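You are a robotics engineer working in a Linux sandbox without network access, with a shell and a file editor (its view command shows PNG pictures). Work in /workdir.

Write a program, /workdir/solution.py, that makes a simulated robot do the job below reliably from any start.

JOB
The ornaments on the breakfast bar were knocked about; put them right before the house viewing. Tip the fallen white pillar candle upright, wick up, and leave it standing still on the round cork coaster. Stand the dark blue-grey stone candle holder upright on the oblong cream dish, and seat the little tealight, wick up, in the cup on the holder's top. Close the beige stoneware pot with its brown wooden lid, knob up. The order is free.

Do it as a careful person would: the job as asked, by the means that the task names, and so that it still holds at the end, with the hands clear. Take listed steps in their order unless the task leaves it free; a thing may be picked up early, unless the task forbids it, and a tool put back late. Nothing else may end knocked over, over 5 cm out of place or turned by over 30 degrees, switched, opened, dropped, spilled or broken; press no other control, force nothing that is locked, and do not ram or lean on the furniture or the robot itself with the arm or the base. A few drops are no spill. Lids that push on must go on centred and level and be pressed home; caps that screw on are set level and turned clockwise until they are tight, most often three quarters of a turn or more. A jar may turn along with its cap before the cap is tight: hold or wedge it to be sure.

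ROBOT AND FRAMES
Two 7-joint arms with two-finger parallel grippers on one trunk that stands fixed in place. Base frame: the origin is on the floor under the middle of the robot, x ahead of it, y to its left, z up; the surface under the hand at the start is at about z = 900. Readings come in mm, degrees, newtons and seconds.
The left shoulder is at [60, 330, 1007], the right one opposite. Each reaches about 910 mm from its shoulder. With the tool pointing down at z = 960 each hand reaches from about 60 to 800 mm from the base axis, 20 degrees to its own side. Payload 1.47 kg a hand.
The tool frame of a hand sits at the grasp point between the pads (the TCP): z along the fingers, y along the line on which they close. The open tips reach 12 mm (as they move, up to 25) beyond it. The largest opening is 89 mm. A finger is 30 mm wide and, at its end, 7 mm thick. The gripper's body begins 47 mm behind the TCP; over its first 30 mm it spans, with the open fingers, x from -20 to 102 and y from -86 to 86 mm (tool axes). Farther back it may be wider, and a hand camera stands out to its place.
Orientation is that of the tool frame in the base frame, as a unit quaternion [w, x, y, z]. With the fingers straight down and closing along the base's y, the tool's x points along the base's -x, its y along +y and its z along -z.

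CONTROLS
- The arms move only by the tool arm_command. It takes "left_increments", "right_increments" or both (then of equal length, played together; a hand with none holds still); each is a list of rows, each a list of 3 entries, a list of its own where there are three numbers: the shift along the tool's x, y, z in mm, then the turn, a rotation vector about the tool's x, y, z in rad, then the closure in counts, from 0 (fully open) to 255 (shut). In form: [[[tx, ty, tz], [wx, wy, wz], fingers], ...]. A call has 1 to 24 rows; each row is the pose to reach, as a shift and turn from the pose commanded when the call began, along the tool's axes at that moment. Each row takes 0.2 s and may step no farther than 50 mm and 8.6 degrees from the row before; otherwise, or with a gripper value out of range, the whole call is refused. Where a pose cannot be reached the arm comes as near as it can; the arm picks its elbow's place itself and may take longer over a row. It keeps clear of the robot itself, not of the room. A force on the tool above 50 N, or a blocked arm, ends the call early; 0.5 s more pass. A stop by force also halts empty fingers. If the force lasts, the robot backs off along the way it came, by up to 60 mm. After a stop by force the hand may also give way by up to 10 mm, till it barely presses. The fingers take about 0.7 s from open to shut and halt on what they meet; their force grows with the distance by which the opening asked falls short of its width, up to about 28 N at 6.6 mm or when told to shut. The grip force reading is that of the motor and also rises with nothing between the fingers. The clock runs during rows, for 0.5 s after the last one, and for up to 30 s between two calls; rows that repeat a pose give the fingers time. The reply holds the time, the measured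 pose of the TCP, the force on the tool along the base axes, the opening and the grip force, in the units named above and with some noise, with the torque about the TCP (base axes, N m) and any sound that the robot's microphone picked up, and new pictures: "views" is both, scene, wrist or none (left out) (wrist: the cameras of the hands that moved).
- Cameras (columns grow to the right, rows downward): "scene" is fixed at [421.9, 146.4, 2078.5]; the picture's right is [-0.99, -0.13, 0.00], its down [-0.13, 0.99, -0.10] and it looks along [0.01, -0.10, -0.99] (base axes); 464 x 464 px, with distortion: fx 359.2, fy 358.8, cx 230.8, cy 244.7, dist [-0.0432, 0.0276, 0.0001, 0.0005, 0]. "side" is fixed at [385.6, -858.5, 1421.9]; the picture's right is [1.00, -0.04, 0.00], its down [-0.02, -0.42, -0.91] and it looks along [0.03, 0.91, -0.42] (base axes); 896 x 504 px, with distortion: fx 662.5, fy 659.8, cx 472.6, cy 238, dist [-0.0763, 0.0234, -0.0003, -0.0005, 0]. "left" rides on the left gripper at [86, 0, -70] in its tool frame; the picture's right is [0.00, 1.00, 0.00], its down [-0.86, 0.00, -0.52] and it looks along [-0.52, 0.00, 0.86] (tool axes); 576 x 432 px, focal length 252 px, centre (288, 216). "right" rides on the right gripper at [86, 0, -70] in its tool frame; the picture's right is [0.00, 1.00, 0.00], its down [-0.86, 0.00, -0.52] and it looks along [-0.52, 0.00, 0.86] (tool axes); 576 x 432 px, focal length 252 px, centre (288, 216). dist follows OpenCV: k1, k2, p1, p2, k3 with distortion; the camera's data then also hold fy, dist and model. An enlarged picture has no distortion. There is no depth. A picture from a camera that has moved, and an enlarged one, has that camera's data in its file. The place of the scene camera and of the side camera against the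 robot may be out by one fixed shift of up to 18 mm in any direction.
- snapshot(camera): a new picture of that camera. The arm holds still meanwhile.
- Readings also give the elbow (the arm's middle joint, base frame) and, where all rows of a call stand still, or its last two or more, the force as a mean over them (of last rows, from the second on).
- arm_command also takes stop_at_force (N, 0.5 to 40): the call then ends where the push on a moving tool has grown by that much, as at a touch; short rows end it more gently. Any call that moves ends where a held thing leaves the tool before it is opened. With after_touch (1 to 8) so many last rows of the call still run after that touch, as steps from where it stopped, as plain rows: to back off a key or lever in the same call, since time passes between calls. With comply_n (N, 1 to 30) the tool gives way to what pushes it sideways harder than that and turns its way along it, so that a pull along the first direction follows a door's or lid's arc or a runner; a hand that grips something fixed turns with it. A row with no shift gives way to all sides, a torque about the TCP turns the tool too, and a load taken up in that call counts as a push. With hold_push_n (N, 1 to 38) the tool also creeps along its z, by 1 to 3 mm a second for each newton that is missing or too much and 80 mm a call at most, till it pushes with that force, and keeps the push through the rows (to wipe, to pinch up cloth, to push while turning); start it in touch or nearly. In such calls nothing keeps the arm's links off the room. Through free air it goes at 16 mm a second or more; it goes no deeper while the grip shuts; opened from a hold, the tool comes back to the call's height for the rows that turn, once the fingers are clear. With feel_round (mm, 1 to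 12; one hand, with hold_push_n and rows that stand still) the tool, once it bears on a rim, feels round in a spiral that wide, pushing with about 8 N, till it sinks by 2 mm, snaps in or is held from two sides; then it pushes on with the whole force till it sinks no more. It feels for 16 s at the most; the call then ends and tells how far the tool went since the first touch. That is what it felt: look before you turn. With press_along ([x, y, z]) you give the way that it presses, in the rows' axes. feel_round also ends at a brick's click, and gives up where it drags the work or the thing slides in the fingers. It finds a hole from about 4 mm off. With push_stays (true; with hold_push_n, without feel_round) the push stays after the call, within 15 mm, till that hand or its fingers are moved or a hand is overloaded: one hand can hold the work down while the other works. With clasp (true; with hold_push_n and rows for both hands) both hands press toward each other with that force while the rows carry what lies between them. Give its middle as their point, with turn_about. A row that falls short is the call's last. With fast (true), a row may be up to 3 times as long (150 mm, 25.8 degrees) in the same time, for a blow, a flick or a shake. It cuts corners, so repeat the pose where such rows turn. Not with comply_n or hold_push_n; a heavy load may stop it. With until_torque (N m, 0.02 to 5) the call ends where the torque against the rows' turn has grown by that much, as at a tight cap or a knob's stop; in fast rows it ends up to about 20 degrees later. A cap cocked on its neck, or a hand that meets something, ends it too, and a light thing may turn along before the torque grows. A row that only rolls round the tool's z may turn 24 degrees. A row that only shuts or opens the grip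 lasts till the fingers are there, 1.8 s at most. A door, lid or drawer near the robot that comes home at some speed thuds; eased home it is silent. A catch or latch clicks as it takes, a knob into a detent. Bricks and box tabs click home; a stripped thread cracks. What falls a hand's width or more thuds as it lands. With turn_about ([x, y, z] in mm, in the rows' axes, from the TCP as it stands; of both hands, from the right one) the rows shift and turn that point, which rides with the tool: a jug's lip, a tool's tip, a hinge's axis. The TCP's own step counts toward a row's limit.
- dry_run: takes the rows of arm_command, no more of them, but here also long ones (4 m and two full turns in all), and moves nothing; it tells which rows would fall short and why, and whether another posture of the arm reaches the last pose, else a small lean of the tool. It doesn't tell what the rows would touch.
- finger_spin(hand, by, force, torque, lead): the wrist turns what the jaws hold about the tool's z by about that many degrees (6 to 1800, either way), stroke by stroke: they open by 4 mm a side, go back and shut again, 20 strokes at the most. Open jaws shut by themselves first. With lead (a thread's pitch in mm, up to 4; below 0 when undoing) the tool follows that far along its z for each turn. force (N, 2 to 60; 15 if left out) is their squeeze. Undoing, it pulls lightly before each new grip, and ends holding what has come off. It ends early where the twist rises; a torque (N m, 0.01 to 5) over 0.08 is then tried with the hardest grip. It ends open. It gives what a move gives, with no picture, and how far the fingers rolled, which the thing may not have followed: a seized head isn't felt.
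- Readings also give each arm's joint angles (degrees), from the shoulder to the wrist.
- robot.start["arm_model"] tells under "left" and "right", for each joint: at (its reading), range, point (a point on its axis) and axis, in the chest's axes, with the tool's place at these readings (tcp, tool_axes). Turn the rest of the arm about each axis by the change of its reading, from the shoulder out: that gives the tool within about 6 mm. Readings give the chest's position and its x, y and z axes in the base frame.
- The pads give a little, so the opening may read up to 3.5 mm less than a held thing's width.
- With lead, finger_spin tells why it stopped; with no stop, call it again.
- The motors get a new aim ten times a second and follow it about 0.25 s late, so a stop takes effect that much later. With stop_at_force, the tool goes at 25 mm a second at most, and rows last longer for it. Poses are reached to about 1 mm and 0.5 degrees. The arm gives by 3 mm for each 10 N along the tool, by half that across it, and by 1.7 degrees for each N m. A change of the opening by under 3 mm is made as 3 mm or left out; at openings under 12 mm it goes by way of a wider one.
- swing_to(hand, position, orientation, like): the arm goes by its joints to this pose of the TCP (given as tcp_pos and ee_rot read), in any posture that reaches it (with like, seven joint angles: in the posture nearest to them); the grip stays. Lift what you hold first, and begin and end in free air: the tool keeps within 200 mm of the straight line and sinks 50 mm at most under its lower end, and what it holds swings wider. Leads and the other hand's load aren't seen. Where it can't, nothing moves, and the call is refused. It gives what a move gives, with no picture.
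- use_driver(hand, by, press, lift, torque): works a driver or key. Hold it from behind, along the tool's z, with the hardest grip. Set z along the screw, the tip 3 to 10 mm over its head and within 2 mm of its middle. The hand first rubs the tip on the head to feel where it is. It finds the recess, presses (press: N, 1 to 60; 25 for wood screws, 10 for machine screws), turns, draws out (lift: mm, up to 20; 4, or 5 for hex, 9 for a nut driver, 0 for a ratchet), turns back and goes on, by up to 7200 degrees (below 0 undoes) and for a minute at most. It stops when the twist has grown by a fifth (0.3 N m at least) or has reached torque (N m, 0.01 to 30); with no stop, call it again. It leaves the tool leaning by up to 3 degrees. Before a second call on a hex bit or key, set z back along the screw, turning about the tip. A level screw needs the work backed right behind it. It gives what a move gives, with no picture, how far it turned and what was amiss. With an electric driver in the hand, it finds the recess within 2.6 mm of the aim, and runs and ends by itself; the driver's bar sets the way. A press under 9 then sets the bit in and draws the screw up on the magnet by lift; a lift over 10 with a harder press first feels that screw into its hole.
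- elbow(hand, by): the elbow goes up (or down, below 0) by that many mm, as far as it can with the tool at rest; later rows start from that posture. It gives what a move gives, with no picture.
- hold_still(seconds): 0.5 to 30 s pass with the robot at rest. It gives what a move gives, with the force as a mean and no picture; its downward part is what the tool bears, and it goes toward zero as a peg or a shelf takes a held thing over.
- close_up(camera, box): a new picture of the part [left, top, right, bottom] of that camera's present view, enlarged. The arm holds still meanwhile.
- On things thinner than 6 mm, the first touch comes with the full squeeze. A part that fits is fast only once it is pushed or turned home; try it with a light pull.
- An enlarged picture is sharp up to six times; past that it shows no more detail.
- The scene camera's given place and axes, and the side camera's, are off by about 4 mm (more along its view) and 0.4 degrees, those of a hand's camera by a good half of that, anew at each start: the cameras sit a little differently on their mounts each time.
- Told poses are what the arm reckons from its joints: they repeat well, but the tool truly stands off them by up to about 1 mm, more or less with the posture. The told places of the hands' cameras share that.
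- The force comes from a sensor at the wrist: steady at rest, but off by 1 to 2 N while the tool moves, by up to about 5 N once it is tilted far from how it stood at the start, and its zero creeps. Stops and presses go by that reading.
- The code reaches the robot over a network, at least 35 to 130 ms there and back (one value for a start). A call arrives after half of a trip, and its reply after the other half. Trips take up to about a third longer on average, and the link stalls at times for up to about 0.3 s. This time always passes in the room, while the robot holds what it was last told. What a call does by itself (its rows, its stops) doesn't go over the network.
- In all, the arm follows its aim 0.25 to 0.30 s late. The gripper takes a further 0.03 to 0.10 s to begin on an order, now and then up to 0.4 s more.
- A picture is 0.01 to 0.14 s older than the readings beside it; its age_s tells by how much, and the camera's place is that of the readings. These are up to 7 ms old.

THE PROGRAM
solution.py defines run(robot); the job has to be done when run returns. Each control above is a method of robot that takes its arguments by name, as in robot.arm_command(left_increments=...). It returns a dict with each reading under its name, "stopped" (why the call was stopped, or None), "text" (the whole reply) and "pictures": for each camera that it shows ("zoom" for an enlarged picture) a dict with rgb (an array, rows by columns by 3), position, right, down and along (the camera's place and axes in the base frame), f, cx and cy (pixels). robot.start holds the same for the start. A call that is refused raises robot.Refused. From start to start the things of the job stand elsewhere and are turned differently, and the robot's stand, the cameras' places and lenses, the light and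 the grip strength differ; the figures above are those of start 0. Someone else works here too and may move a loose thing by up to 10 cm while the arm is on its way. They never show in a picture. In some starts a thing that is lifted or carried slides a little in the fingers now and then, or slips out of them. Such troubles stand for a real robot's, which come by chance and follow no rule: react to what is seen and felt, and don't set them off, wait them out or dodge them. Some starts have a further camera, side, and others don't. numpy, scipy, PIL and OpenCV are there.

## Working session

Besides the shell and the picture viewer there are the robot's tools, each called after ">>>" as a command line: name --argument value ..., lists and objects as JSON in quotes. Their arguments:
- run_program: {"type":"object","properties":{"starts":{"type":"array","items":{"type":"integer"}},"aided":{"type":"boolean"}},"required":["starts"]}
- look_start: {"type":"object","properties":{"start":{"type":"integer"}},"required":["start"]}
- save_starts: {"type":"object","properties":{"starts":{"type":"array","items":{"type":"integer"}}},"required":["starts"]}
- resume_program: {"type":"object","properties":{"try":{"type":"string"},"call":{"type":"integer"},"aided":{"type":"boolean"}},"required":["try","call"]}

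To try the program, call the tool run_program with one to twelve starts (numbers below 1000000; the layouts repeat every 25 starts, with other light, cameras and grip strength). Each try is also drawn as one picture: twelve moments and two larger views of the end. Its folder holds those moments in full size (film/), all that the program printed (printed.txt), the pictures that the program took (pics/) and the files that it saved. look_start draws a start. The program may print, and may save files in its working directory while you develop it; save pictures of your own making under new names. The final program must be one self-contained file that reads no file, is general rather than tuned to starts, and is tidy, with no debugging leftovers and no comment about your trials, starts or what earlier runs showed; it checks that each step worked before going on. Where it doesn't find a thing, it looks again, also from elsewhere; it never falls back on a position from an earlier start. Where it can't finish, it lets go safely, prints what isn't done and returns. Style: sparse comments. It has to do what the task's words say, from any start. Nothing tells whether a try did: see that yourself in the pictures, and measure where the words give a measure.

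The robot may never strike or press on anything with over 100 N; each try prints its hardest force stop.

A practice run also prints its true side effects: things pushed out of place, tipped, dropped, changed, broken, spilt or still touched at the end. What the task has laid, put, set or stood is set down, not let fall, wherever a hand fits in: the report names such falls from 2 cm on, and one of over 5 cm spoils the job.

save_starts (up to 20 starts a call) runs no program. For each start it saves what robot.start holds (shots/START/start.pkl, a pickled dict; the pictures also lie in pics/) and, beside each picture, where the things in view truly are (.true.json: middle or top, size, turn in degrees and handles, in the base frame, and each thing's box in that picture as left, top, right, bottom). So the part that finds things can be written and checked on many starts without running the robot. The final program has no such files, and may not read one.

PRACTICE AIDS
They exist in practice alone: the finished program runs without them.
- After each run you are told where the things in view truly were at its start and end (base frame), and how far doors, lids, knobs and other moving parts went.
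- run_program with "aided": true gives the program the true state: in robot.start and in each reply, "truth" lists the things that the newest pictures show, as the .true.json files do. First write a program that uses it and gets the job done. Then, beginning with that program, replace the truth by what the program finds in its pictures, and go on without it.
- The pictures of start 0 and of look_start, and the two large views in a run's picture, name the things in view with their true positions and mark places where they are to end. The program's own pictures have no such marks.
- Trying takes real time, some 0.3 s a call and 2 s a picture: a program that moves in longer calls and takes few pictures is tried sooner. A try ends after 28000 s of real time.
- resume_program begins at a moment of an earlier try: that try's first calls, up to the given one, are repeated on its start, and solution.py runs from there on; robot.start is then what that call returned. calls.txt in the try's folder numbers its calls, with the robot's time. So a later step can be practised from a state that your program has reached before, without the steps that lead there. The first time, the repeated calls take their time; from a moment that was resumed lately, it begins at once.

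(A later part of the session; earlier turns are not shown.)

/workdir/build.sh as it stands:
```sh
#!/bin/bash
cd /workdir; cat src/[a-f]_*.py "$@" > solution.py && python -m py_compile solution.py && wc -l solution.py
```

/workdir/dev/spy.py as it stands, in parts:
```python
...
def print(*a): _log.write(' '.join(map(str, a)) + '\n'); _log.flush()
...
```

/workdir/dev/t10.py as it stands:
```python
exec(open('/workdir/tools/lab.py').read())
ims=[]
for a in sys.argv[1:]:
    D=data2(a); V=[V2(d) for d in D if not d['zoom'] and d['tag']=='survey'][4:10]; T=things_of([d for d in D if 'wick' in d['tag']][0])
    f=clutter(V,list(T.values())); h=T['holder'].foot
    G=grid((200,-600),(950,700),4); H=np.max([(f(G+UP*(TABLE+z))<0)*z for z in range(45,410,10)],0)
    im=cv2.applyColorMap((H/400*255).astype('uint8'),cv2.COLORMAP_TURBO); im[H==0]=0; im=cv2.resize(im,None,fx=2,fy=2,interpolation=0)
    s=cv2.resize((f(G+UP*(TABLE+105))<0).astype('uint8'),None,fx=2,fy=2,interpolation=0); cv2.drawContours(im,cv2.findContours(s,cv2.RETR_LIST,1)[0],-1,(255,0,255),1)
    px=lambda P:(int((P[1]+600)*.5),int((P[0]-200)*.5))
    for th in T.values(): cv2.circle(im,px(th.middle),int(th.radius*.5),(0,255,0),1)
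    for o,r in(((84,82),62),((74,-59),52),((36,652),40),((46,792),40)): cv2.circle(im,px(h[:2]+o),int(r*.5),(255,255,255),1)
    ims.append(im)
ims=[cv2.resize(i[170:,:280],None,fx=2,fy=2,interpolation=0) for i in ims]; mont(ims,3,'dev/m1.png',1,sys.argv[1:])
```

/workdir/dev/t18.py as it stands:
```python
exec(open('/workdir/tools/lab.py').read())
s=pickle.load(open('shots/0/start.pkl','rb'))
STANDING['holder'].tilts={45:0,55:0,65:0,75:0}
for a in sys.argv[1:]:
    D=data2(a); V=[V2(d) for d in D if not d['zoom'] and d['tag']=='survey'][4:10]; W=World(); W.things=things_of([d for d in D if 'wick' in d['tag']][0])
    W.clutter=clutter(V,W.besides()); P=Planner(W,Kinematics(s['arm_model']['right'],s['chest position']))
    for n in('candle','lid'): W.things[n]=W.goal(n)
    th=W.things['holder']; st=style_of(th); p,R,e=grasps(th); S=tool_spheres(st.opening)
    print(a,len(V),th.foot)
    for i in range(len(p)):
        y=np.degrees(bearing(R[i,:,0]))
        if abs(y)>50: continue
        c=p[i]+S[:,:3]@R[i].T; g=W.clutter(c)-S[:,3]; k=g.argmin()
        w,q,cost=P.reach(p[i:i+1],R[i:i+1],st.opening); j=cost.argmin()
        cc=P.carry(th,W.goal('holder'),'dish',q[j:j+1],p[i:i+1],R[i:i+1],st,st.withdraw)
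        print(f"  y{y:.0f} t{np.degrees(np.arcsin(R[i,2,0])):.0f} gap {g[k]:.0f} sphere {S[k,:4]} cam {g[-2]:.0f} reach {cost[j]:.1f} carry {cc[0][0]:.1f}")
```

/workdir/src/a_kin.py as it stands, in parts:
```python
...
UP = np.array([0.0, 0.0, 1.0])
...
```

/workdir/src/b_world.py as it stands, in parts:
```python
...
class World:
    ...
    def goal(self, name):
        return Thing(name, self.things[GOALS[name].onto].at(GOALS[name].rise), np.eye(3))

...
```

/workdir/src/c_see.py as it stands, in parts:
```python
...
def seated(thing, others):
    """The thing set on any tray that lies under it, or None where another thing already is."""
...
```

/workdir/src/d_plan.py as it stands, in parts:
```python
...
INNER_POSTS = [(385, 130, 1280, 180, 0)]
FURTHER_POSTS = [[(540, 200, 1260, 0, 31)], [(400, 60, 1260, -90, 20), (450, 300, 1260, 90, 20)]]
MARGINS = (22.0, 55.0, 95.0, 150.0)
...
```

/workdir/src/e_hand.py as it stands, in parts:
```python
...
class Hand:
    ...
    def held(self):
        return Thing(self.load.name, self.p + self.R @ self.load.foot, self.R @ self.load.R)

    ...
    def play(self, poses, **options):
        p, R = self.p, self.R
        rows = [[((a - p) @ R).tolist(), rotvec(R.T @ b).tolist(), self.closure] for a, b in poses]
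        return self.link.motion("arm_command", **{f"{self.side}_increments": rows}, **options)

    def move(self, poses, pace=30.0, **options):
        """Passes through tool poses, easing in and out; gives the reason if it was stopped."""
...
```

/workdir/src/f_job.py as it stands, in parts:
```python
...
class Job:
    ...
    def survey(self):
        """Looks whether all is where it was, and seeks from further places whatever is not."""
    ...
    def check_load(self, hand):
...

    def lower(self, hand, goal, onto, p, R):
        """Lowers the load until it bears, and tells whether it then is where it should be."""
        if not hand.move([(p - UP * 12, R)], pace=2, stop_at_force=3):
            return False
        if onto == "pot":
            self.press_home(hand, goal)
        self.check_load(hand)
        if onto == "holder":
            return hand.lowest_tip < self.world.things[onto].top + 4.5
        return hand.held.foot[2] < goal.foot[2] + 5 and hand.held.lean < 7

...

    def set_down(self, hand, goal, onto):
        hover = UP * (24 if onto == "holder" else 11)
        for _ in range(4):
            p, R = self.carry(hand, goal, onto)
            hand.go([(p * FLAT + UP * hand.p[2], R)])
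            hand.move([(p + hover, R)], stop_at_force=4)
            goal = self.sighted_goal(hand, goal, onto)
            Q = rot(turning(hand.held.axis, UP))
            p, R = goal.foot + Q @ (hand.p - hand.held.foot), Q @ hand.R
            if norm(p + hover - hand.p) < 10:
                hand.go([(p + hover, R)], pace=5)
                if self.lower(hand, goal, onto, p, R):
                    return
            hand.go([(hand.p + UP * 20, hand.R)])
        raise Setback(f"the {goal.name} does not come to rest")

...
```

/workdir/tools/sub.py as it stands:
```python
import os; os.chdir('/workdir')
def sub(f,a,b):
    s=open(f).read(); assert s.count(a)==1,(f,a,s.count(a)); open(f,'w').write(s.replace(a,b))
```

View /workdir/dev/m1.png

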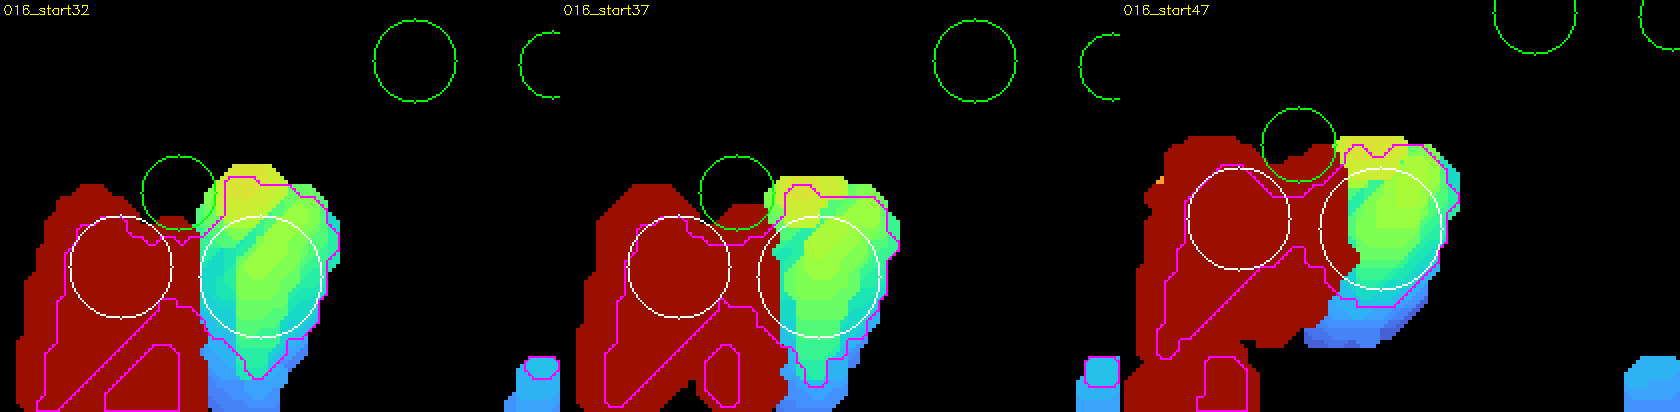

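```bash
cd /workdir && export OMP_NUM_THREADS=1 && python - <<'E'
exec(open('/workdir/tools/sub.py').read())
sub('src/d_plan.py','[[(540, 200, 1260, 0, 31)],','[[(540, 200, 1260, 0, 31), (690, 310, 1360, 0, 31)],')
s=open('src/f_job.py').read(); i=s.index('    def lower('); j=s.index('    def set_down(')
s=s[:i]+'''    def seated(self, hand, goal, onto):
        """Whether the load, which now bears on something, is where it should be."""
        self.check_load(hand)
        if onto == "holder":
            return hand.lowest_tip < self.world.things[onto].top + 4.5
        rise, lean = (2, 2.5) if onto == "pot" else (4.5, 5)
        return -4.5 < hand.held.foot[2] - goal.foot[2] < rise and hand.held.lean < lean

    def lower(self, hand, goal, onto, p, R):
        if not hand.move([(p - UP * 12, R)], pace=2, stop_at_force=3):
            return False
        if self.seated(hand, goal, onto):
            return True
        if onto == "pot":
            hand.play([(hand.p, hand.R)] * 3, hold_push_n=8, feel_round=4, press_along=(-UP @ hand.R).tolist())
            return self.seated(hand, goal, onto)
        return False

'''+s[j:]
open('src/f_job.py','w').write(s)
E
cat > dev/only_survey.py <<'E'

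def _only(self):
    self.survey(); print('end')
Job.run = _only
E
./build.sh dev/spy.py dev/only_survey.py
```

```text
1365 solution.py
```

>>> run_program --starts '[32,21,37,47,36,34]'

```text
start 32: the program ran to its end; ended at 77 s after 25 calls; force stops 0; side effects: none; picture: runs/017_start32/film.png
truly, at the start (base frame, mm): pillar candle middle [604.0, -45.0, 934.0], turned -2.0 degrees; coaster middle [518.0, 443.0, 903.0], turned -68.0 degrees; stone candle holder middle [734.0, -422.0, 962.0], turned -68.0 degrees; butter dish middle [410.0, -294.0, 908.0], turned -108.0 degrees; tealight middle [557.0, 9.0, 908.0], turned 36.0 degrees; candle holder cup top [734.0, -422.0, 1007.0], turned -90.0 degrees; wooden lid middle [600.0, -185.0, 916.0], turned -89.0 degrees; stoneware pot middle [448.0, 133.0, 937.0], turned -48.0 degrees
truly, at the end (base frame, mm): pillar candle middle [604.0, -45.0, 934.0], turned -2.0 degrees; coaster middle [518.0, 443.0, 903.0], turned -68.0 degrees; stone candle holder middle [734.0, -422.0, 962.0], turned -68.0 degrees; butter dish middle [410.0, -294.0, 908.0], turned -108.0 degrees; tealight middle [557.0, 9.0, 908.0], turned 36.0 degrees; candle holder cup top [734.0, -422.0, 1007.0], turned -90.0 degrees; wooden lid middle [600.0, -185.0, 916.0], turned -89.0 degrees; stoneware pot middle [448.0, 133.0, 937.0], turned -48.0 degrees; leaf bunch middle [800.0, -470.0, 1092.0], turned -90.0 degrees
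end setbacks 0

start 21: the program ran to its end; ended at 78 s after 25 calls; force stops 0; side effects: none; picture: runs/017_start21/film.png
truly, at the start (base frame, mm): pillar candle middle [606.0, 6.0, 934.0], turned -2.0 degrees; coaster middle [527.0, 248.0, 903.0], turned 98.0 degrees; stone candle holder middle [734.0, -372.0, 962.0], turned -68.0 degrees; butter dish middle [393.0, -166.0, 908.0], turned -111.0 degrees; tealight middle [477.0, 135.0, 908.0], turned -133.0 degrees; candle holder cup top [734.0, -372.0, 1007.0], turned -90.0 degrees; wooden lid middle [600.0, -135.0, 916.0], turned -89.0 degrees; stoneware pot middle [492.0, 416.0, 937.0], turned -66.0 degrees
truly, at the end (base frame, mm): pillar candle middle [606.0, 6.0, 934.0], turned -2.0 degrees; coaster middle [527.0, 248.0, 903.0], turned 98.0 degrees; stone candle holder middle [734.0, -372.0, 962.0], turned -68.0 degrees; butter dish middle [393.0, -166.0, 908.0], turned -111.0 degrees; tealight middle [477.0, 135.0, 908.0], turned -133.0 degrees; candle holder cup top [734.0, -372.0, 1007.0], turned -90.0 degrees; wooden lid middle [600.0, -135.0, 916.0], turned -89.0 degrees; stoneware pot middle [492.0, 416.0, 937.0], turned -66.0 degrees; leaf bunch middle [800.0, -420.0, 1092.0], turned -90.0 degrees
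end setbacks 0

start 37: the program ran to its end; ended at 76 s after 26 calls; force stops 0; side effects: none; picture: runs/017_start37/film.png
truly, at the start (base frame, mm): pillar candle middle [606.0, -45.0, 934.0], turned -2.0 degrees; coaster middle [429.0, 405.0, 903.0], turned 83.0 degrees; stone candle holder middle [734.0, -422.0, 962.0], turned -68.0 degrees; butter dish middle [423.0, -170.0, 908.0], turned -128.0 degrees; tealight middle [624.0, 265.0, 908.0], turned 176.0 degrees; candle holder cup top [734.0, -422.0, 1007.0], turned -90.0 degrees; wooden lid middle [600.0, -185.0, 916.0], turned -89.0 degrees; stoneware pot middle [418.0, 123.0, 937.0], turned 83.0 degrees
truly, at the end (base frame, mm): pillar candle middle [606.0, -45.0, 934.0], turned -2.0 degrees; coaster middle [429.0, 405.0, 903.0], turned 83.0 degrees; stone candle holder middle [734.0, -422.0, 962.0], turned -68.0 degrees; butter dish middle [423.0, -170.0, 908.0], turned -128.0 degrees; tealight middle [624.0, 265.0, 908.0], turned 176.0 degrees; candle holder cup top [734.0, -422.0, 1007.0], turned -90.0 degrees; wooden lid middle [600.0, -185.0, 916.0], turned -89.0 degrees; stoneware pot middle [418.0, 123.0, 937.0], turned 83.0 degrees; leaf bunch middle [800.0, -470.0, 1092.0], turned -90.0 degrees
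end setbacks 0

start 47: the program ran to its end; ended at 78 s after 25 calls; force stops 0; side effects: none; picture: runs/017_start47/film.png
truly, at the start (base frame, mm): pillar candle middle [556.0, -45.0, 934.0], turned -2.0 degrees; coaster middle [576.0, 146.0, 903.0], turned -152.0 degrees; stone candle holder middle [684.0, -422.0, 962.0], turned -68.0 degrees; butter dish middle [310.0, -110.0, 908.0], turned -57.0 degrees; tealight middle [626.0, -15.0, 908.0], turned -57.0 degrees; candle holder cup top [684.0, -422.0, 1007.0], turned -90.0 degrees; wooden lid middle [550.0, -185.0, 916.0], turned -89.0 degrees; stoneware pot middle [416.0, 188.0, 937.0], turned 86.0 degrees; mug middle [720.0, 230.0, 947.0], turned -120.0 degrees
truly, at the end (base frame, mm): pillar candle middle [556.0, -45.0, 934.0], turned -2.0 degrees; coaster middle [576.0, 146.0, 903.0], turned -152.0 degrees; stone candle holder middle [684.0, -422.0, 962.0], turned -68.0 degrees; butter dish middle [310.0, -110.0, 908.0], turned -57.0 degrees; tealight middle [626.0, -15.0, 908.0], turned -57.0 degrees; candle holder cup top [684.0, -422.0, 1007.0], turned -90.0 degrees; wooden lid middle [550.0, -185.0, 916.0], turned -89.0 degrees; stoneware pot middle [416.0, 188.0, 937.0], turned 86.0 degrees; leaf bunch middle [750.0, -470.0, 1092.0], turned -90.0 degrees; sugar bowl lid middle [680.0, 520.0, 976.0], turned -90.0 degrees; teaspoon middle [615.0, 410.0, 907.0], turned -82.0 degrees
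end setbacks 0

start 36: the program ran to its end; ended at 74 s after 24 calls; force stops 0; side effects: none; picture: runs/017_start36/film.png
truly, at the start (base frame, mm): pillar candle middle [635.0, 55.0, 934.0], turned 3.0 degrees; coaster middle [553.0, 447.0, 903.0], turned -179.0 degrees; stone candle holder middle [734.0, -322.0, 962.0], turned -68.0 degrees; butter dish middle [465.0, 88.0, 908.0], turned 168.0 degrees; tealight middle [681.0, 108.0, 908.0], turned 179.0 degrees; candle holder cup top [734.0, -322.0, 1007.0], turned -90.0 degrees; wooden lid middle [600.0, -85.0, 916.0], turned -89.0 degrees; stoneware pot middle [381.0, 360.0, 937.0], turned 116.0 degrees
truly, at the end (base frame, mm): pillar candle middle [635.0, 55.0, 934.0], turned 3.0 degrees; coaster middle [553.0, 447.0, 903.0], turned -179.0 degrees; stone candle holder middle [734.0, -322.0, 962.0], turned -68.0 degrees; butter dish middle [465.0, 88.0, 908.0], turned 168.0 degrees; tealight middle [681.0, 108.0, 908.0], turned 179.0 degrees; candle holder cup top [734.0, -322.0, 1007.0], turned -90.0 degrees; wooden lid middle [600.0, -85.0, 916.0], turned -89.0 degrees; stoneware pot middle [381.0, 360.0, 937.0], turned 116.0 degrees; leaf bunch middle [800.0, -370.0, 1092.0], turned -90.0 degrees
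end setbacks 0

start 34: the program ran to its end; ended at 76 s after 26 calls; force stops 0; side effects: none; picture: runs/017_start34/film.png
truly, at the start (base frame, mm): pillar candle middle [556.0, 55.0, 934.0], turned -2.0 degrees; coaster middle [447.0, 213.0, 903.0], turned -165.0 degrees; stone candle holder middle [684.0, -322.0, 962.0], turned -68.0 degrees; butter dish middle [338.0, -135.0, 908.0], turned -147.0 degrees; tealight middle [612.0, 216.0, 908.0], turned -36.0 degrees; candle holder cup top [684.0, -322.0, 1007.0], turned -90.0 degrees; wooden lid middle [550.0, -85.0, 916.0], turned -89.0 degrees; stoneware pot middle [433.0, 403.0, 937.0], turned 102.0 degrees; leaf bunch middle [750.0, -370.0, 1092.0], turned -90.0 degrees
truly, at the end (base frame, mm): pillar candle middle [556.0, 55.0, 934.0], turned -2.0 degrees; coaster middle [447.0, 213.0, 903.0], turned -165.0 degrees; stone candle holder middle [684.0, -322.0, 962.0], turned -68.0 degrees; butter dish middle [338.0, -135.0, 908.0], turned -147.0 degrees; tealight middle [612.0, 216.0, 908.0], turned -36.0 degrees; candle holder cup top [684.0, -322.0, 1007.0], turned -90.0 degrees; wooden lid middle [550.0, -85.0, 916.0], turned -89.0 degrees; stoneware pot middle [433.0, 403.0, 937.0], turned 102.0 degrees; leaf bunch middle [750.0, -370.0, 1092.0], turned -90.0 degrees; teaspoon middle [615.0, 510.0, 907.0], turned -82.0 degrees
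end setbacks 0
```

```bash
cd /workdir && export OMP_NUM_THREADS=1; sed -i 's/\[4:10\]/[4:12]/' dev/t10.py dev/t18.py; sed -i 's/{45:0,55:0,65:0,75:0}/{75:0}/' dev/t18.py; R=$(cd runs; echo 017_*); python dev/t18.py $R | cut -c1-95; python dev/t10.py $R; grep -h search runs/017*/log.txt | awk '{print $4, $11}' | sort -k2,2 -k1,1 | awk '{a[$2]=a[$2]" "$1} END{for(k in a) print k,a[k]}'
```

```text
017_start21 6 [ 734.51 -372.26  899.17]
  y-45 t75 gap -34 sphere [  0.   -55.   -25.34  14.  ] cam 2 reach 21.2 carry 0.5
  y0 t75 gap -4 sphere [  9.   -47.5   -3.34   6.5 ] cam 37 reach 4.3 carry 0.9
  y45 t75 gap -9 sphere [  0.    55.   -25.34  14.  ] cam 33 reach 7.0 carry 0.4
017_start32 6 [ 734.83 -421.37  899.63]
  y-44 t75 gap -35 sphere [  0.   -55.   -25.34  14.  ] cam 3 reach 21.9 carry 0.5
  y1 t75 gap -4 sphere [  9.   -47.5   -3.34   6.5 ] cam 37 reach 4.6 carry 0.6
  y46 t75 gap -7 sphere [  0.    55.   -25.34  14.  ] cam 37 reach 6.1 carry 0.4
017_start34 6 [ 684.09 -322.39  899.6 ]
  y-46 t75 gap -26 sphere [  0.   -69.   -47.34  12.  ] cam 28 reach 16.9 carry 0.3
  y-1 t75 gap 5 sphere [11.5  44.5  11.16  3.5 ] cam 58 reach 1.7 carry 1.1
  y44 t75 gap -14 sphere [  0.    55.   -25.34  14.  ] cam 32 reach 10.2 carry 0.4
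017_start36 6 [ 735.07 -322.8   899.46]
  y-46 t75 gap -34 sphere [  0.   -55.   -25.34  14.  ] cam 23 reach 21.1 carry 0.3
  y-1 t75 gap -1 sphere [ 11.5  -44.5   11.16   3.5 ] cam 62 reach 3.2 carry 0.9
  y44 t75 gap -22 sphere [  0.    55.   -25.34  14.  ] cam 32 reach 14.6 carry 0.4
017_start37 6 [ 734.37 -422.54  900.01]
  y-44 t75 gap -34 sphere [  0.   -55.   -25.34  14.  ] cam 3 reach 21.2 carry 0.5
  y1 t75 gap -3 sphere [  9.   -47.5   -3.34   6.5 ] cam 37 reach 3.9 carry 0.6
  y46 t75 gap -9 sphere [  0.    55.   -25.34  14.  ] cam 30 reach 7.2 carry 0.4
017_start47 6 [ 684.74 -422.18  899.75]
  y-45 t75 gap -30 sphere [  0.   -55.   -25.34  14.  ] cam 12 reach 18.6 carry 1.0
  y0 t75 gap -1 sphere [ 11.5  -44.5   11.16   3.5 ] cam 44 reach 3.4 carry 2.4
  y45 t75 gap -9 sphere [  0.    55.   -25.34  14.  ] cam 30 reach 7.1 carry 0.4
coaster  0.54 0.58 0.59 0.59 0.62 0.62
0.00*  0.45 0.49 0.51 0.51 0.51 0.53
dish  0.69 0.72 0.73 0.75 0.77 0.79
0.02*  0.52 0.62
lid  0.51
0.03*  0.58 0.58
0.04*  0.56
pot  0.46 0.51 0.53 0.55 0.55 0.58
0.06*  0.57
candle  0.66 0.66 0.68 0.70 0.70 0.74
0.12*  0.42 0.47 0.49
0.13*  0.48
0.14*  0.49
```

View /workdir/dev/m1.png

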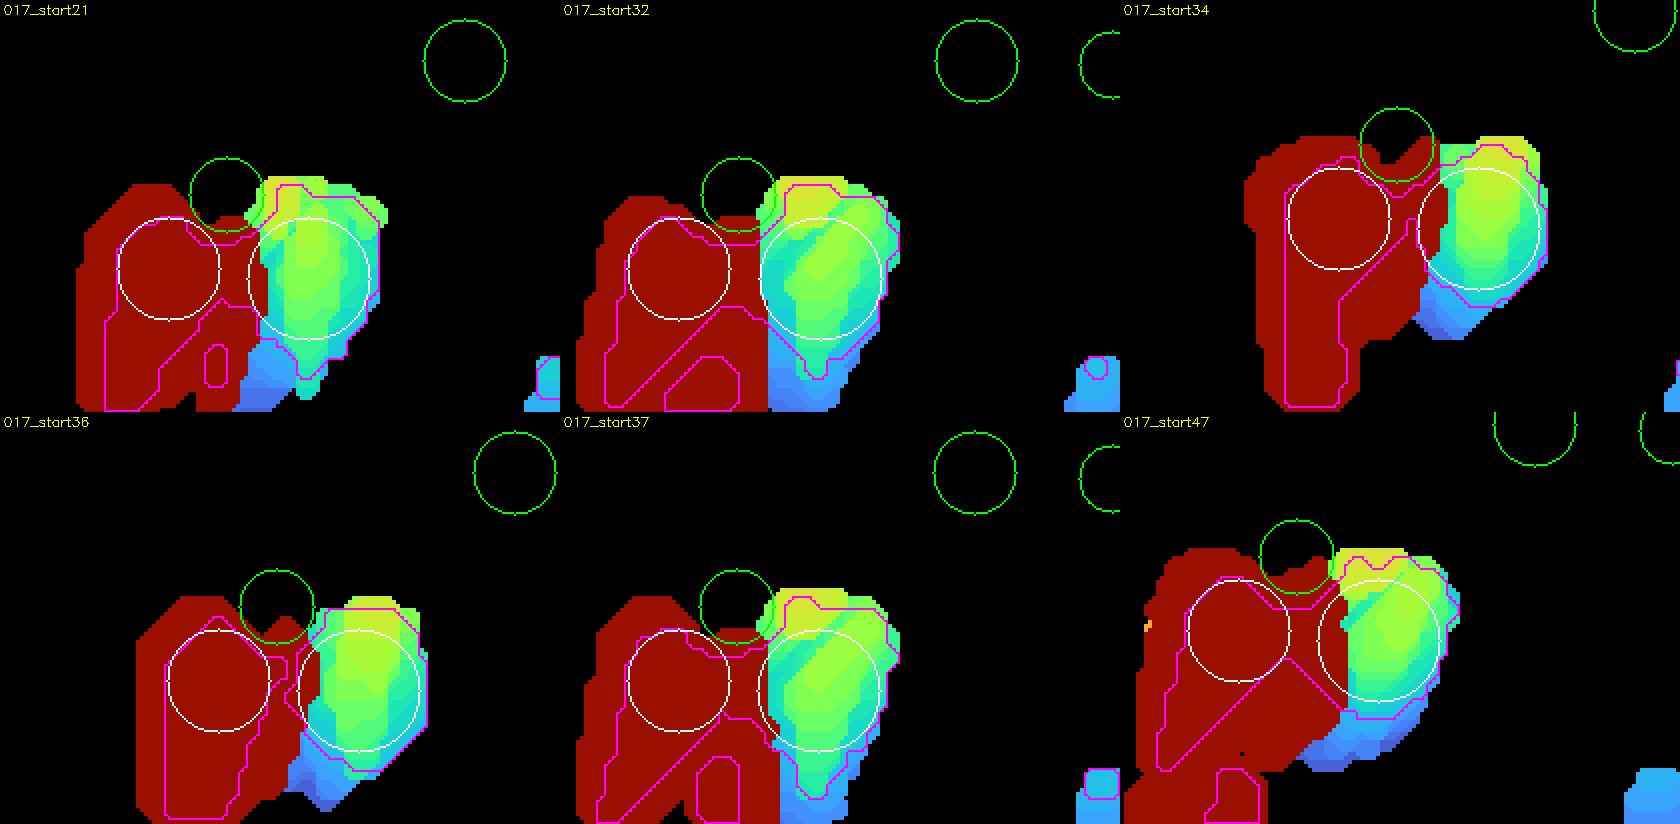

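```bash
cd /workdir && ls && wc -l src/* && cat build.sh && cat src/a_kin.py src/b_world.py
```

```text
__pycache__
build.sh
dev
old
pics
runs
shots
solution.py
src
start0
tools
  121 src/a_kin.py
  193 src/b_world.py
  350 src/c_see.py
  185 src/d_plan.py
  151 src/e_hand.py
  283 src/f_job.py
 1283 total
#!/bin/bash
cd /workdir; cat src/[a-f]_*.py "$@" > solution.py && python -m py_compile solution.py && wc -l solution.py
from contextlib import suppress
from dataclasses import dataclass, replace
from itertools import product

import cv2
import numpy as np
from scipy import ndimage
from scipy.spatial.transform import Rotation

TABLE = 900.0
UP = np.array([0.0, 0.0, 1.0])
FLAT = np.array([1.0, 1.0, 0.0])
WIDE_OPEN = 88.8


def norm(v):
    return np.linalg.norm(v, axis=-1)


def unit(v):
    v = np.asarray(v, float)
    return v / (norm(v)[..., None] + 1e-12)


def scaled(amount, v):
    return np.asarray(amount, float)[..., None] * v


def rot(v):
    v = np.asarray(v, float)
    return Rotation.from_rotvec(v.reshape(-1, 3)).as_matrix().reshape(v.shape + (3,))


def rotvec(R):
    return Rotation.from_matrix(R.reshape(-1, 3, 3)).as_rotvec().reshape(R.shape[:-1])


def apply(R, v):
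    return np.einsum("...ij,...j->...i", R, v)


def inverse(R):
    return np.swapaxes(R, -1, -2)


def heading(yaw):
    return np.stack([np.cos(yaw), np.sin(yaw), np.zeros_like(yaw, float)], -1)


def bearing(v):
    return np.arctan2(v[..., 1], v[..., 0])


def aim(yaw, tilt):
    """Tool axes with the camera on the side of yaw and the fingers tilted that way."""
    return rot(scaled(yaw, UP)) @ rot(scaled(tilt, [0, -1, 0])) @ np.diag([1.0, -1, -1])


def turning(one, other):
    """The rotation vector that takes one direction to the other."""
    return np.arccos(np.clip(one @ other, -1, 1)) * unit(np.cross(one, other) + [1e-9, 0, 0])


def grid(low, high, step):
    xs, ys = (np.arange(a, b, step) for a, b in zip(low, high))
    return np.stack(np.meshgrid(xs, ys, [0.0], indexing="ij"), -1)[:, :, 0]


def fingertip(opening):
    """How far the tips reach beyond the TCP: they swing on 55 mm links."""
    return np.sqrt(55.0 ** 2 - (opening / 2 - 8.9) ** 2) - 30.0


class Kinematics:
    def __init__(self, model, chest):
        self.at = np.radians(model["at"])
        self.low, self.high = np.radians(model["range"]).T
        self.point = np.array(model["point"]) + chest
        self.axis = unit(model["axis"])
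        self.tcp = np.array(model["tcp"]) + chest
        self.tool = Rotation.from_matrix(np.array(model["tool_axes"]).T).as_matrix()
        self.shoulder = self.point[0]

    def forward(self, q):
        R, t = np.tile(np.eye(3), (len(q), 1, 1)), np.zeros((len(q), 3))
        turns = rot(scaled(q - self.at, self.axis))
        points, axes = [], []
        for i in range(7):
            points.append(R @ self.point[i] + t)
            axes.append(R @ self.axis[i])
            R = R @ turns[:, i]
            t = points[i] - R @ self.point[i]
        return np.stack(points, 1), np.stack(axes, 1), R @ self.tcp + t, R @ self.tool

    def follow(self, q, p, R, rounds):
        """Least joint motion to the poses, as the arm does it; also gives the miss in mm."""
        for _ in range(rounds):
            points, axes, here, facing = self.forward(q)
            error = np.hstack([(p - here) / 250, rotvec(R @ inverse(facing))])
            J = np.concatenate([np.cross(axes, here[:, None] - points) / 250, axes], 2)
            step = apply(J, np.linalg.solve(inverse(J) @ J + 1e-3 * np.eye(6), error[..., None])[..., 0])
            step /= np.maximum(1, np.abs(step).max(1, keepdims=True) / 0.5)
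            q = np.clip(q + step, self.low, self.high)
        return q, 250 * norm(error)

    def postures(self, p, R, swivel):
        """Elbow-up postures for the poses, with the elbow swung aside by about swivel."""
        q = np.tile(np.radians([0.0, 0, 0, 100, 0, 60, 0]), (len(p), 1))
        q[:, 0] = bearing(p - 200 * R[:, :, 2] - self.shoulder) * self.axis[0, 2] + swivel
        q[:, 2] = -swivel
        _, axes, _, facing = self.forward(q)
        roll = (rotvec(R @ inverse(facing)) * axes[:, 6]).sum(1)
        q[:, 6] = np.clip(roll, self.low[6], self.high[6])
        return self.follow(q, p, R, 14)

    def strain(self, q, elbow):
        room = np.degrees(np.minimum(q - self.low, self.high - q))
        room[:, 3] = np.minimum(room[:, 3], np.degrees(q[:, 3]) - 22)
        inward = (self.shoulder[1] - elbow[:, 1]) * np.sign(self.shoulder[1])
        return (4 * np.exp(-room / 7).sum(1) + np.exp((self.shoulder[2] + 40 - elbow[:, 2]) / 50)
                + np.exp((inward - 260) / 30))


class Part:
    """A convex body from rings of (radius, height, how plainly the ring shows as a crease)."""

    def __init__(self, sides, profile, stretch=(0, 0, 0), turn=0):
        radius, height, crease = np.array(profile, float).T
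        around = heading(np.radians((np.arange(sides) + 0.5) * 360 / sides + turn))
        rings = scaled(radius[:, None] / np.cos(np.pi / sides), around) + scaled(height[:, None], UP)
        rings += np.sign(around) * stretch
        across, upward = np.roll(rings, -1, 1) - rings, np.diff(rings, axis=0)
        walls, cap = unit(np.cross(across[:-1], upward)), np.tile(UP, (1, sides, 1))
        faces = np.concatenate([-cap, walls, cap])
        starts, spans, one, other = (np.concatenate(pair).reshape(-1, 3) for pair in (
            (rings, rings[:-1]), (across, upward), (faces[:-1], np.roll(walls, 1, 1)), (faces[1:], walls)))
        counts = np.ceil(norm(spans) / (norm(np.ptp(rings, axis=(0, 1))) / 24)).astype(int)
        edge = np.repeat(np.arange(len(spans)), counts)
        along = np.concatenate([(np.arange(n) + 0.5) / n for n in counts])
        self.corners = rings.reshape(-1, 3)
        self.points = starts[edge] + scaled(along, spans[edge])
        self.spans = spans[edge] / counts[edge, None]
        self.normals = np.stack([one[edge], other[edge]])
        self.crease = np.r_[np.repeat(crease, sides), np.zeros(upward.size // 3)][edge]

    def showing(self, eye):
        """How plainly each edge point shows from there."""
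        one, other = (self.normals * (eye - self.points)).sum(-1) > 0
        return np.where(one != other, 1.0, one * self.crease)


PARTS = {
    "candle": [Part(48, [(34, 0, 0.5), (34, 114.5, 0.3)])],
    "dish": [Part(32, [(20, 0, 0), (32.5, 12, 0), (32.5, 14, 0)], stretch=(62.5, 27.5, 0))],
    "holder": [Part(6, [(33.1, 0, 0), (33.1, 44, 0), (27, 62, 0)], turn=22),
               Part(8, [(20, 62, 0), (25.9, 69, 0), (29.4, 80, 0), (31.9, 100, 0), (31.5, 111, 0), (27.8, 121, 0.2),
                        (23.9, 124, 0), (19.6, 124, 1)])],
    "pot": [Part(32, [(39.2, 0, 0), (39.8, 73, 0.7), (35.5, 73, 0.7)])],
    "coaster": [Part(32, [(49.7, 0, 0), (49.7, 4, 0)])],
    "lid": [Part(24, [(41.3, 5.3, 0), (41.3, 14, 0.2)]), Part(16, [(6, 16.5, 0), (9.2, 25, 0), (5.9, 32, 0.3)])],
    "tealight": [Part(32, [(18.5, 0, 0), (18.9, 15.3, 1)])],
}
# Each thing's bulk as discs (radius, from, to) along its axis, measured from its foot.
DISCS = {
    "candle": [(34, 0, 117)],
    "coaster": [(50, 0, 6)],
    "holder": [(38, 0, 62), (33, 62, 124)],
    "dish": [(64, 0, 16)],
    "tealight": [(19, 0, 17)],
    "lid": [(42, 0, 16.5), (9.5, 16.5, 32)],
    "pot": [(40, 0, 75)],
}
TRAYS = {"coaster", "dish"}


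@dataclass
class Goal:
    """What a thing belongs on, how high its foot then is, and by how many mm and degrees it may be off."""
    onto: str
    rise: float
    aside: float
    lean: float


GOALS = {"candle": Goal("coaster", 6, 10, 5), "lid": Goal("pot", 70, 4, 2.5),
         "holder": Goal("dish", 6, 10, 5), "tealight": Goal("holder", 107, 5, 8)}


@dataclass
class Thing:
    name: str
    foot: np.ndarray
    R: np.ndarray

    @property
    def parts(self):
        return PARTS[self.name]

    @property
    def axis(self):
        return self.R[:, 2]

    @property
    def height(self):
        return self.parts[-1].corners[:, 2].max()

    @property
    def middle(self):
        return self.at(self.height / 2)

    @property
    def top(self):
        return max(self.placed(part.corners)[:, 2].max() for part in self.parts)

    @property
    def radius(self):
        return DISCS[self.name][0][0]

    @property
    def lean(self):
        return np.degrees(norm(turning(self.axis, UP)))

    @property
    def upright(self):
        return self.lean < 35

    def at(self, height):
        return self.foot + scaled(height, self.axis)

    def placed(self, points):
        return self.foot + points @ self.R.T

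    def moved(self, shift, turn=np.eye(3), pivot=None):
        pivot = self.middle if pivot is None else pivot
        return replace(self, foot=pivot + turn @ (self.foot - pivot) + shift, R=turn @ self.R)

    def reversed(self):
        return self.moved(0, rot(np.pi * self.R[:, 1]))

    def distance(self, points):
        x, y, along = np.moveaxis((points - self.foot) @ self.R, -1, 0)
        across = np.hypot(np.maximum(np.abs(x) - 37, 0) if self.name == "dish" else x, y)
        gaps = []
        for radius, low, high in DISCS[self.name]:
            out, over = across - radius, np.maximum(low - along, along - high)
            gaps.append(np.hypot(np.maximum(out, 0), np.maximum(over, 0)) + np.minimum(np.maximum(out, over), 0))
        return np.min(gaps, 0)

    def spheres(self):
        rows = []
        for radius, low, high in DISCS[self.name]:
            size = min(radius, high - low, 16) / 2
            ring = heading(np.arange(8) * np.pi / 4) @ self.R.T * (radius - size)
            for level in np.linspace(low + size, high - size, 1 + int((high - low) // 35)):
                rows += [[*point, size, 5] for point in self.at(level) + ring]
        return np.array(rows)


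def tool_spheres(opening):
    """The hand as rows of x, y, z, radius and the gap that counts as near."""
    h, tip = opening / 2, fingertip(opening)
    half = [(x, h + 3.5, tip - 3.5, 3.5, 1.5) for x in (-11.5, 0, 11.5)]
    half += [(x, h + 6.5, tip - 18, 6.5, 1.5) for x in (-9, 9)]
    half += [(0, h + 14, tip - 40, 14, 2), (0, h + 28, tip - 62, 12, 4), (0, h + 30, tip - 80, 12, 4),
             (0, 28, -69, 22, 2), (0, 22, -100, 30, 5), (0, 14, -135, 38, 8)]
    middle = [(0, 0, -69, 22, 2), (0, 0, -185, 45, 10), (0, 0, -250, 50, 12), (-45, 0, -86, 21, 5),
              (-45, 0, -108, 21, 5), (88, 0, -78, 22, 5), (55, 0, -108, 12, 5)]
    return np.array(half + [(x, -y, *rest) for x, y, *rest in half] + middle, float)


def arm_spheres(points, axes):
    wrist, forearm = points[:, 5], points[:, 3] - points[:, 5]
    centres = [wrist + 40 * axes[:, 5], wrist - 40 * axes[:, 5]] + [wrist + k * forearm for k in (0.25, 0.5, 0.75, 1)]
    return np.stack(centres, 1), np.array([[50, 12]] * 2 + [[62, 15]] * 4, float)


class World:
    def __init__(self):
        self.things = {}
        self.blocked = {name: [] for name in GOALS}
        self.clutter = lambda points: np.full(points.shape[:-1], 500.0)

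    def besides(self, *names):
        return [thing for name, thing in self.things.items() if name not in names]

    def gap(self, points, skip=()):
        return np.min([points[..., 2] - TABLE] + [thing.distance(points) for thing in self.besides(*skip)], 0)

    def nearness(self, centres, sizes, skip=()):
        """About 1 where a sphere touches something, toward 0 where all are well clear."""
        radius, near = sizes[..., 0], sizes[..., 1]
        depth = np.maximum((radius - self.gap(centres, skip)) / near, (radius - self.clutter(centres) - 5) / np.maximum(near, 9))
        return np.where(depth > 0, 1 + depth, np.exp(np.minimum(depth, 0))).max(-1)

    def in_sight(self, point, eye, skip):
        line = point + scaled(np.linspace(0, 1, 80), eye - point)
        return min(self.gap(line, skip).min(), self.clutter(line).min()) > 10

    def goal(self, name):
        return Thing(name, self.things[GOALS[name].onto].at(GOALS[name].rise), np.eye(3))

    def in_place(self, name):
        goal = GOALS[name]
        if name not in self.things or goal.onto not in self.things:
            return False
        off = self.things[name].foot - self.goal(name).foot
        return norm(off * FLAT) < goal.aside and abs(off[2]) < 6 and self.things[name].lean < goal.lean

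    def free_spots(self, name, near):
        """The named thing upright at places with room all round, the nearest first."""
        spots = grid((380, -250), (640, 400), 40).reshape(-1, 3)
        probes = spots + UP * (TABLE + 45)
        spots = spots[np.min([self.clutter(probes)] + [thing.distance(probes) for thing in self.besides(name)], 0) > 110]
        return [Thing(name, spot + UP * TABLE, np.eye(3)) for spot in spots[np.argsort(norm((spots - near) * FLAT))]]
```

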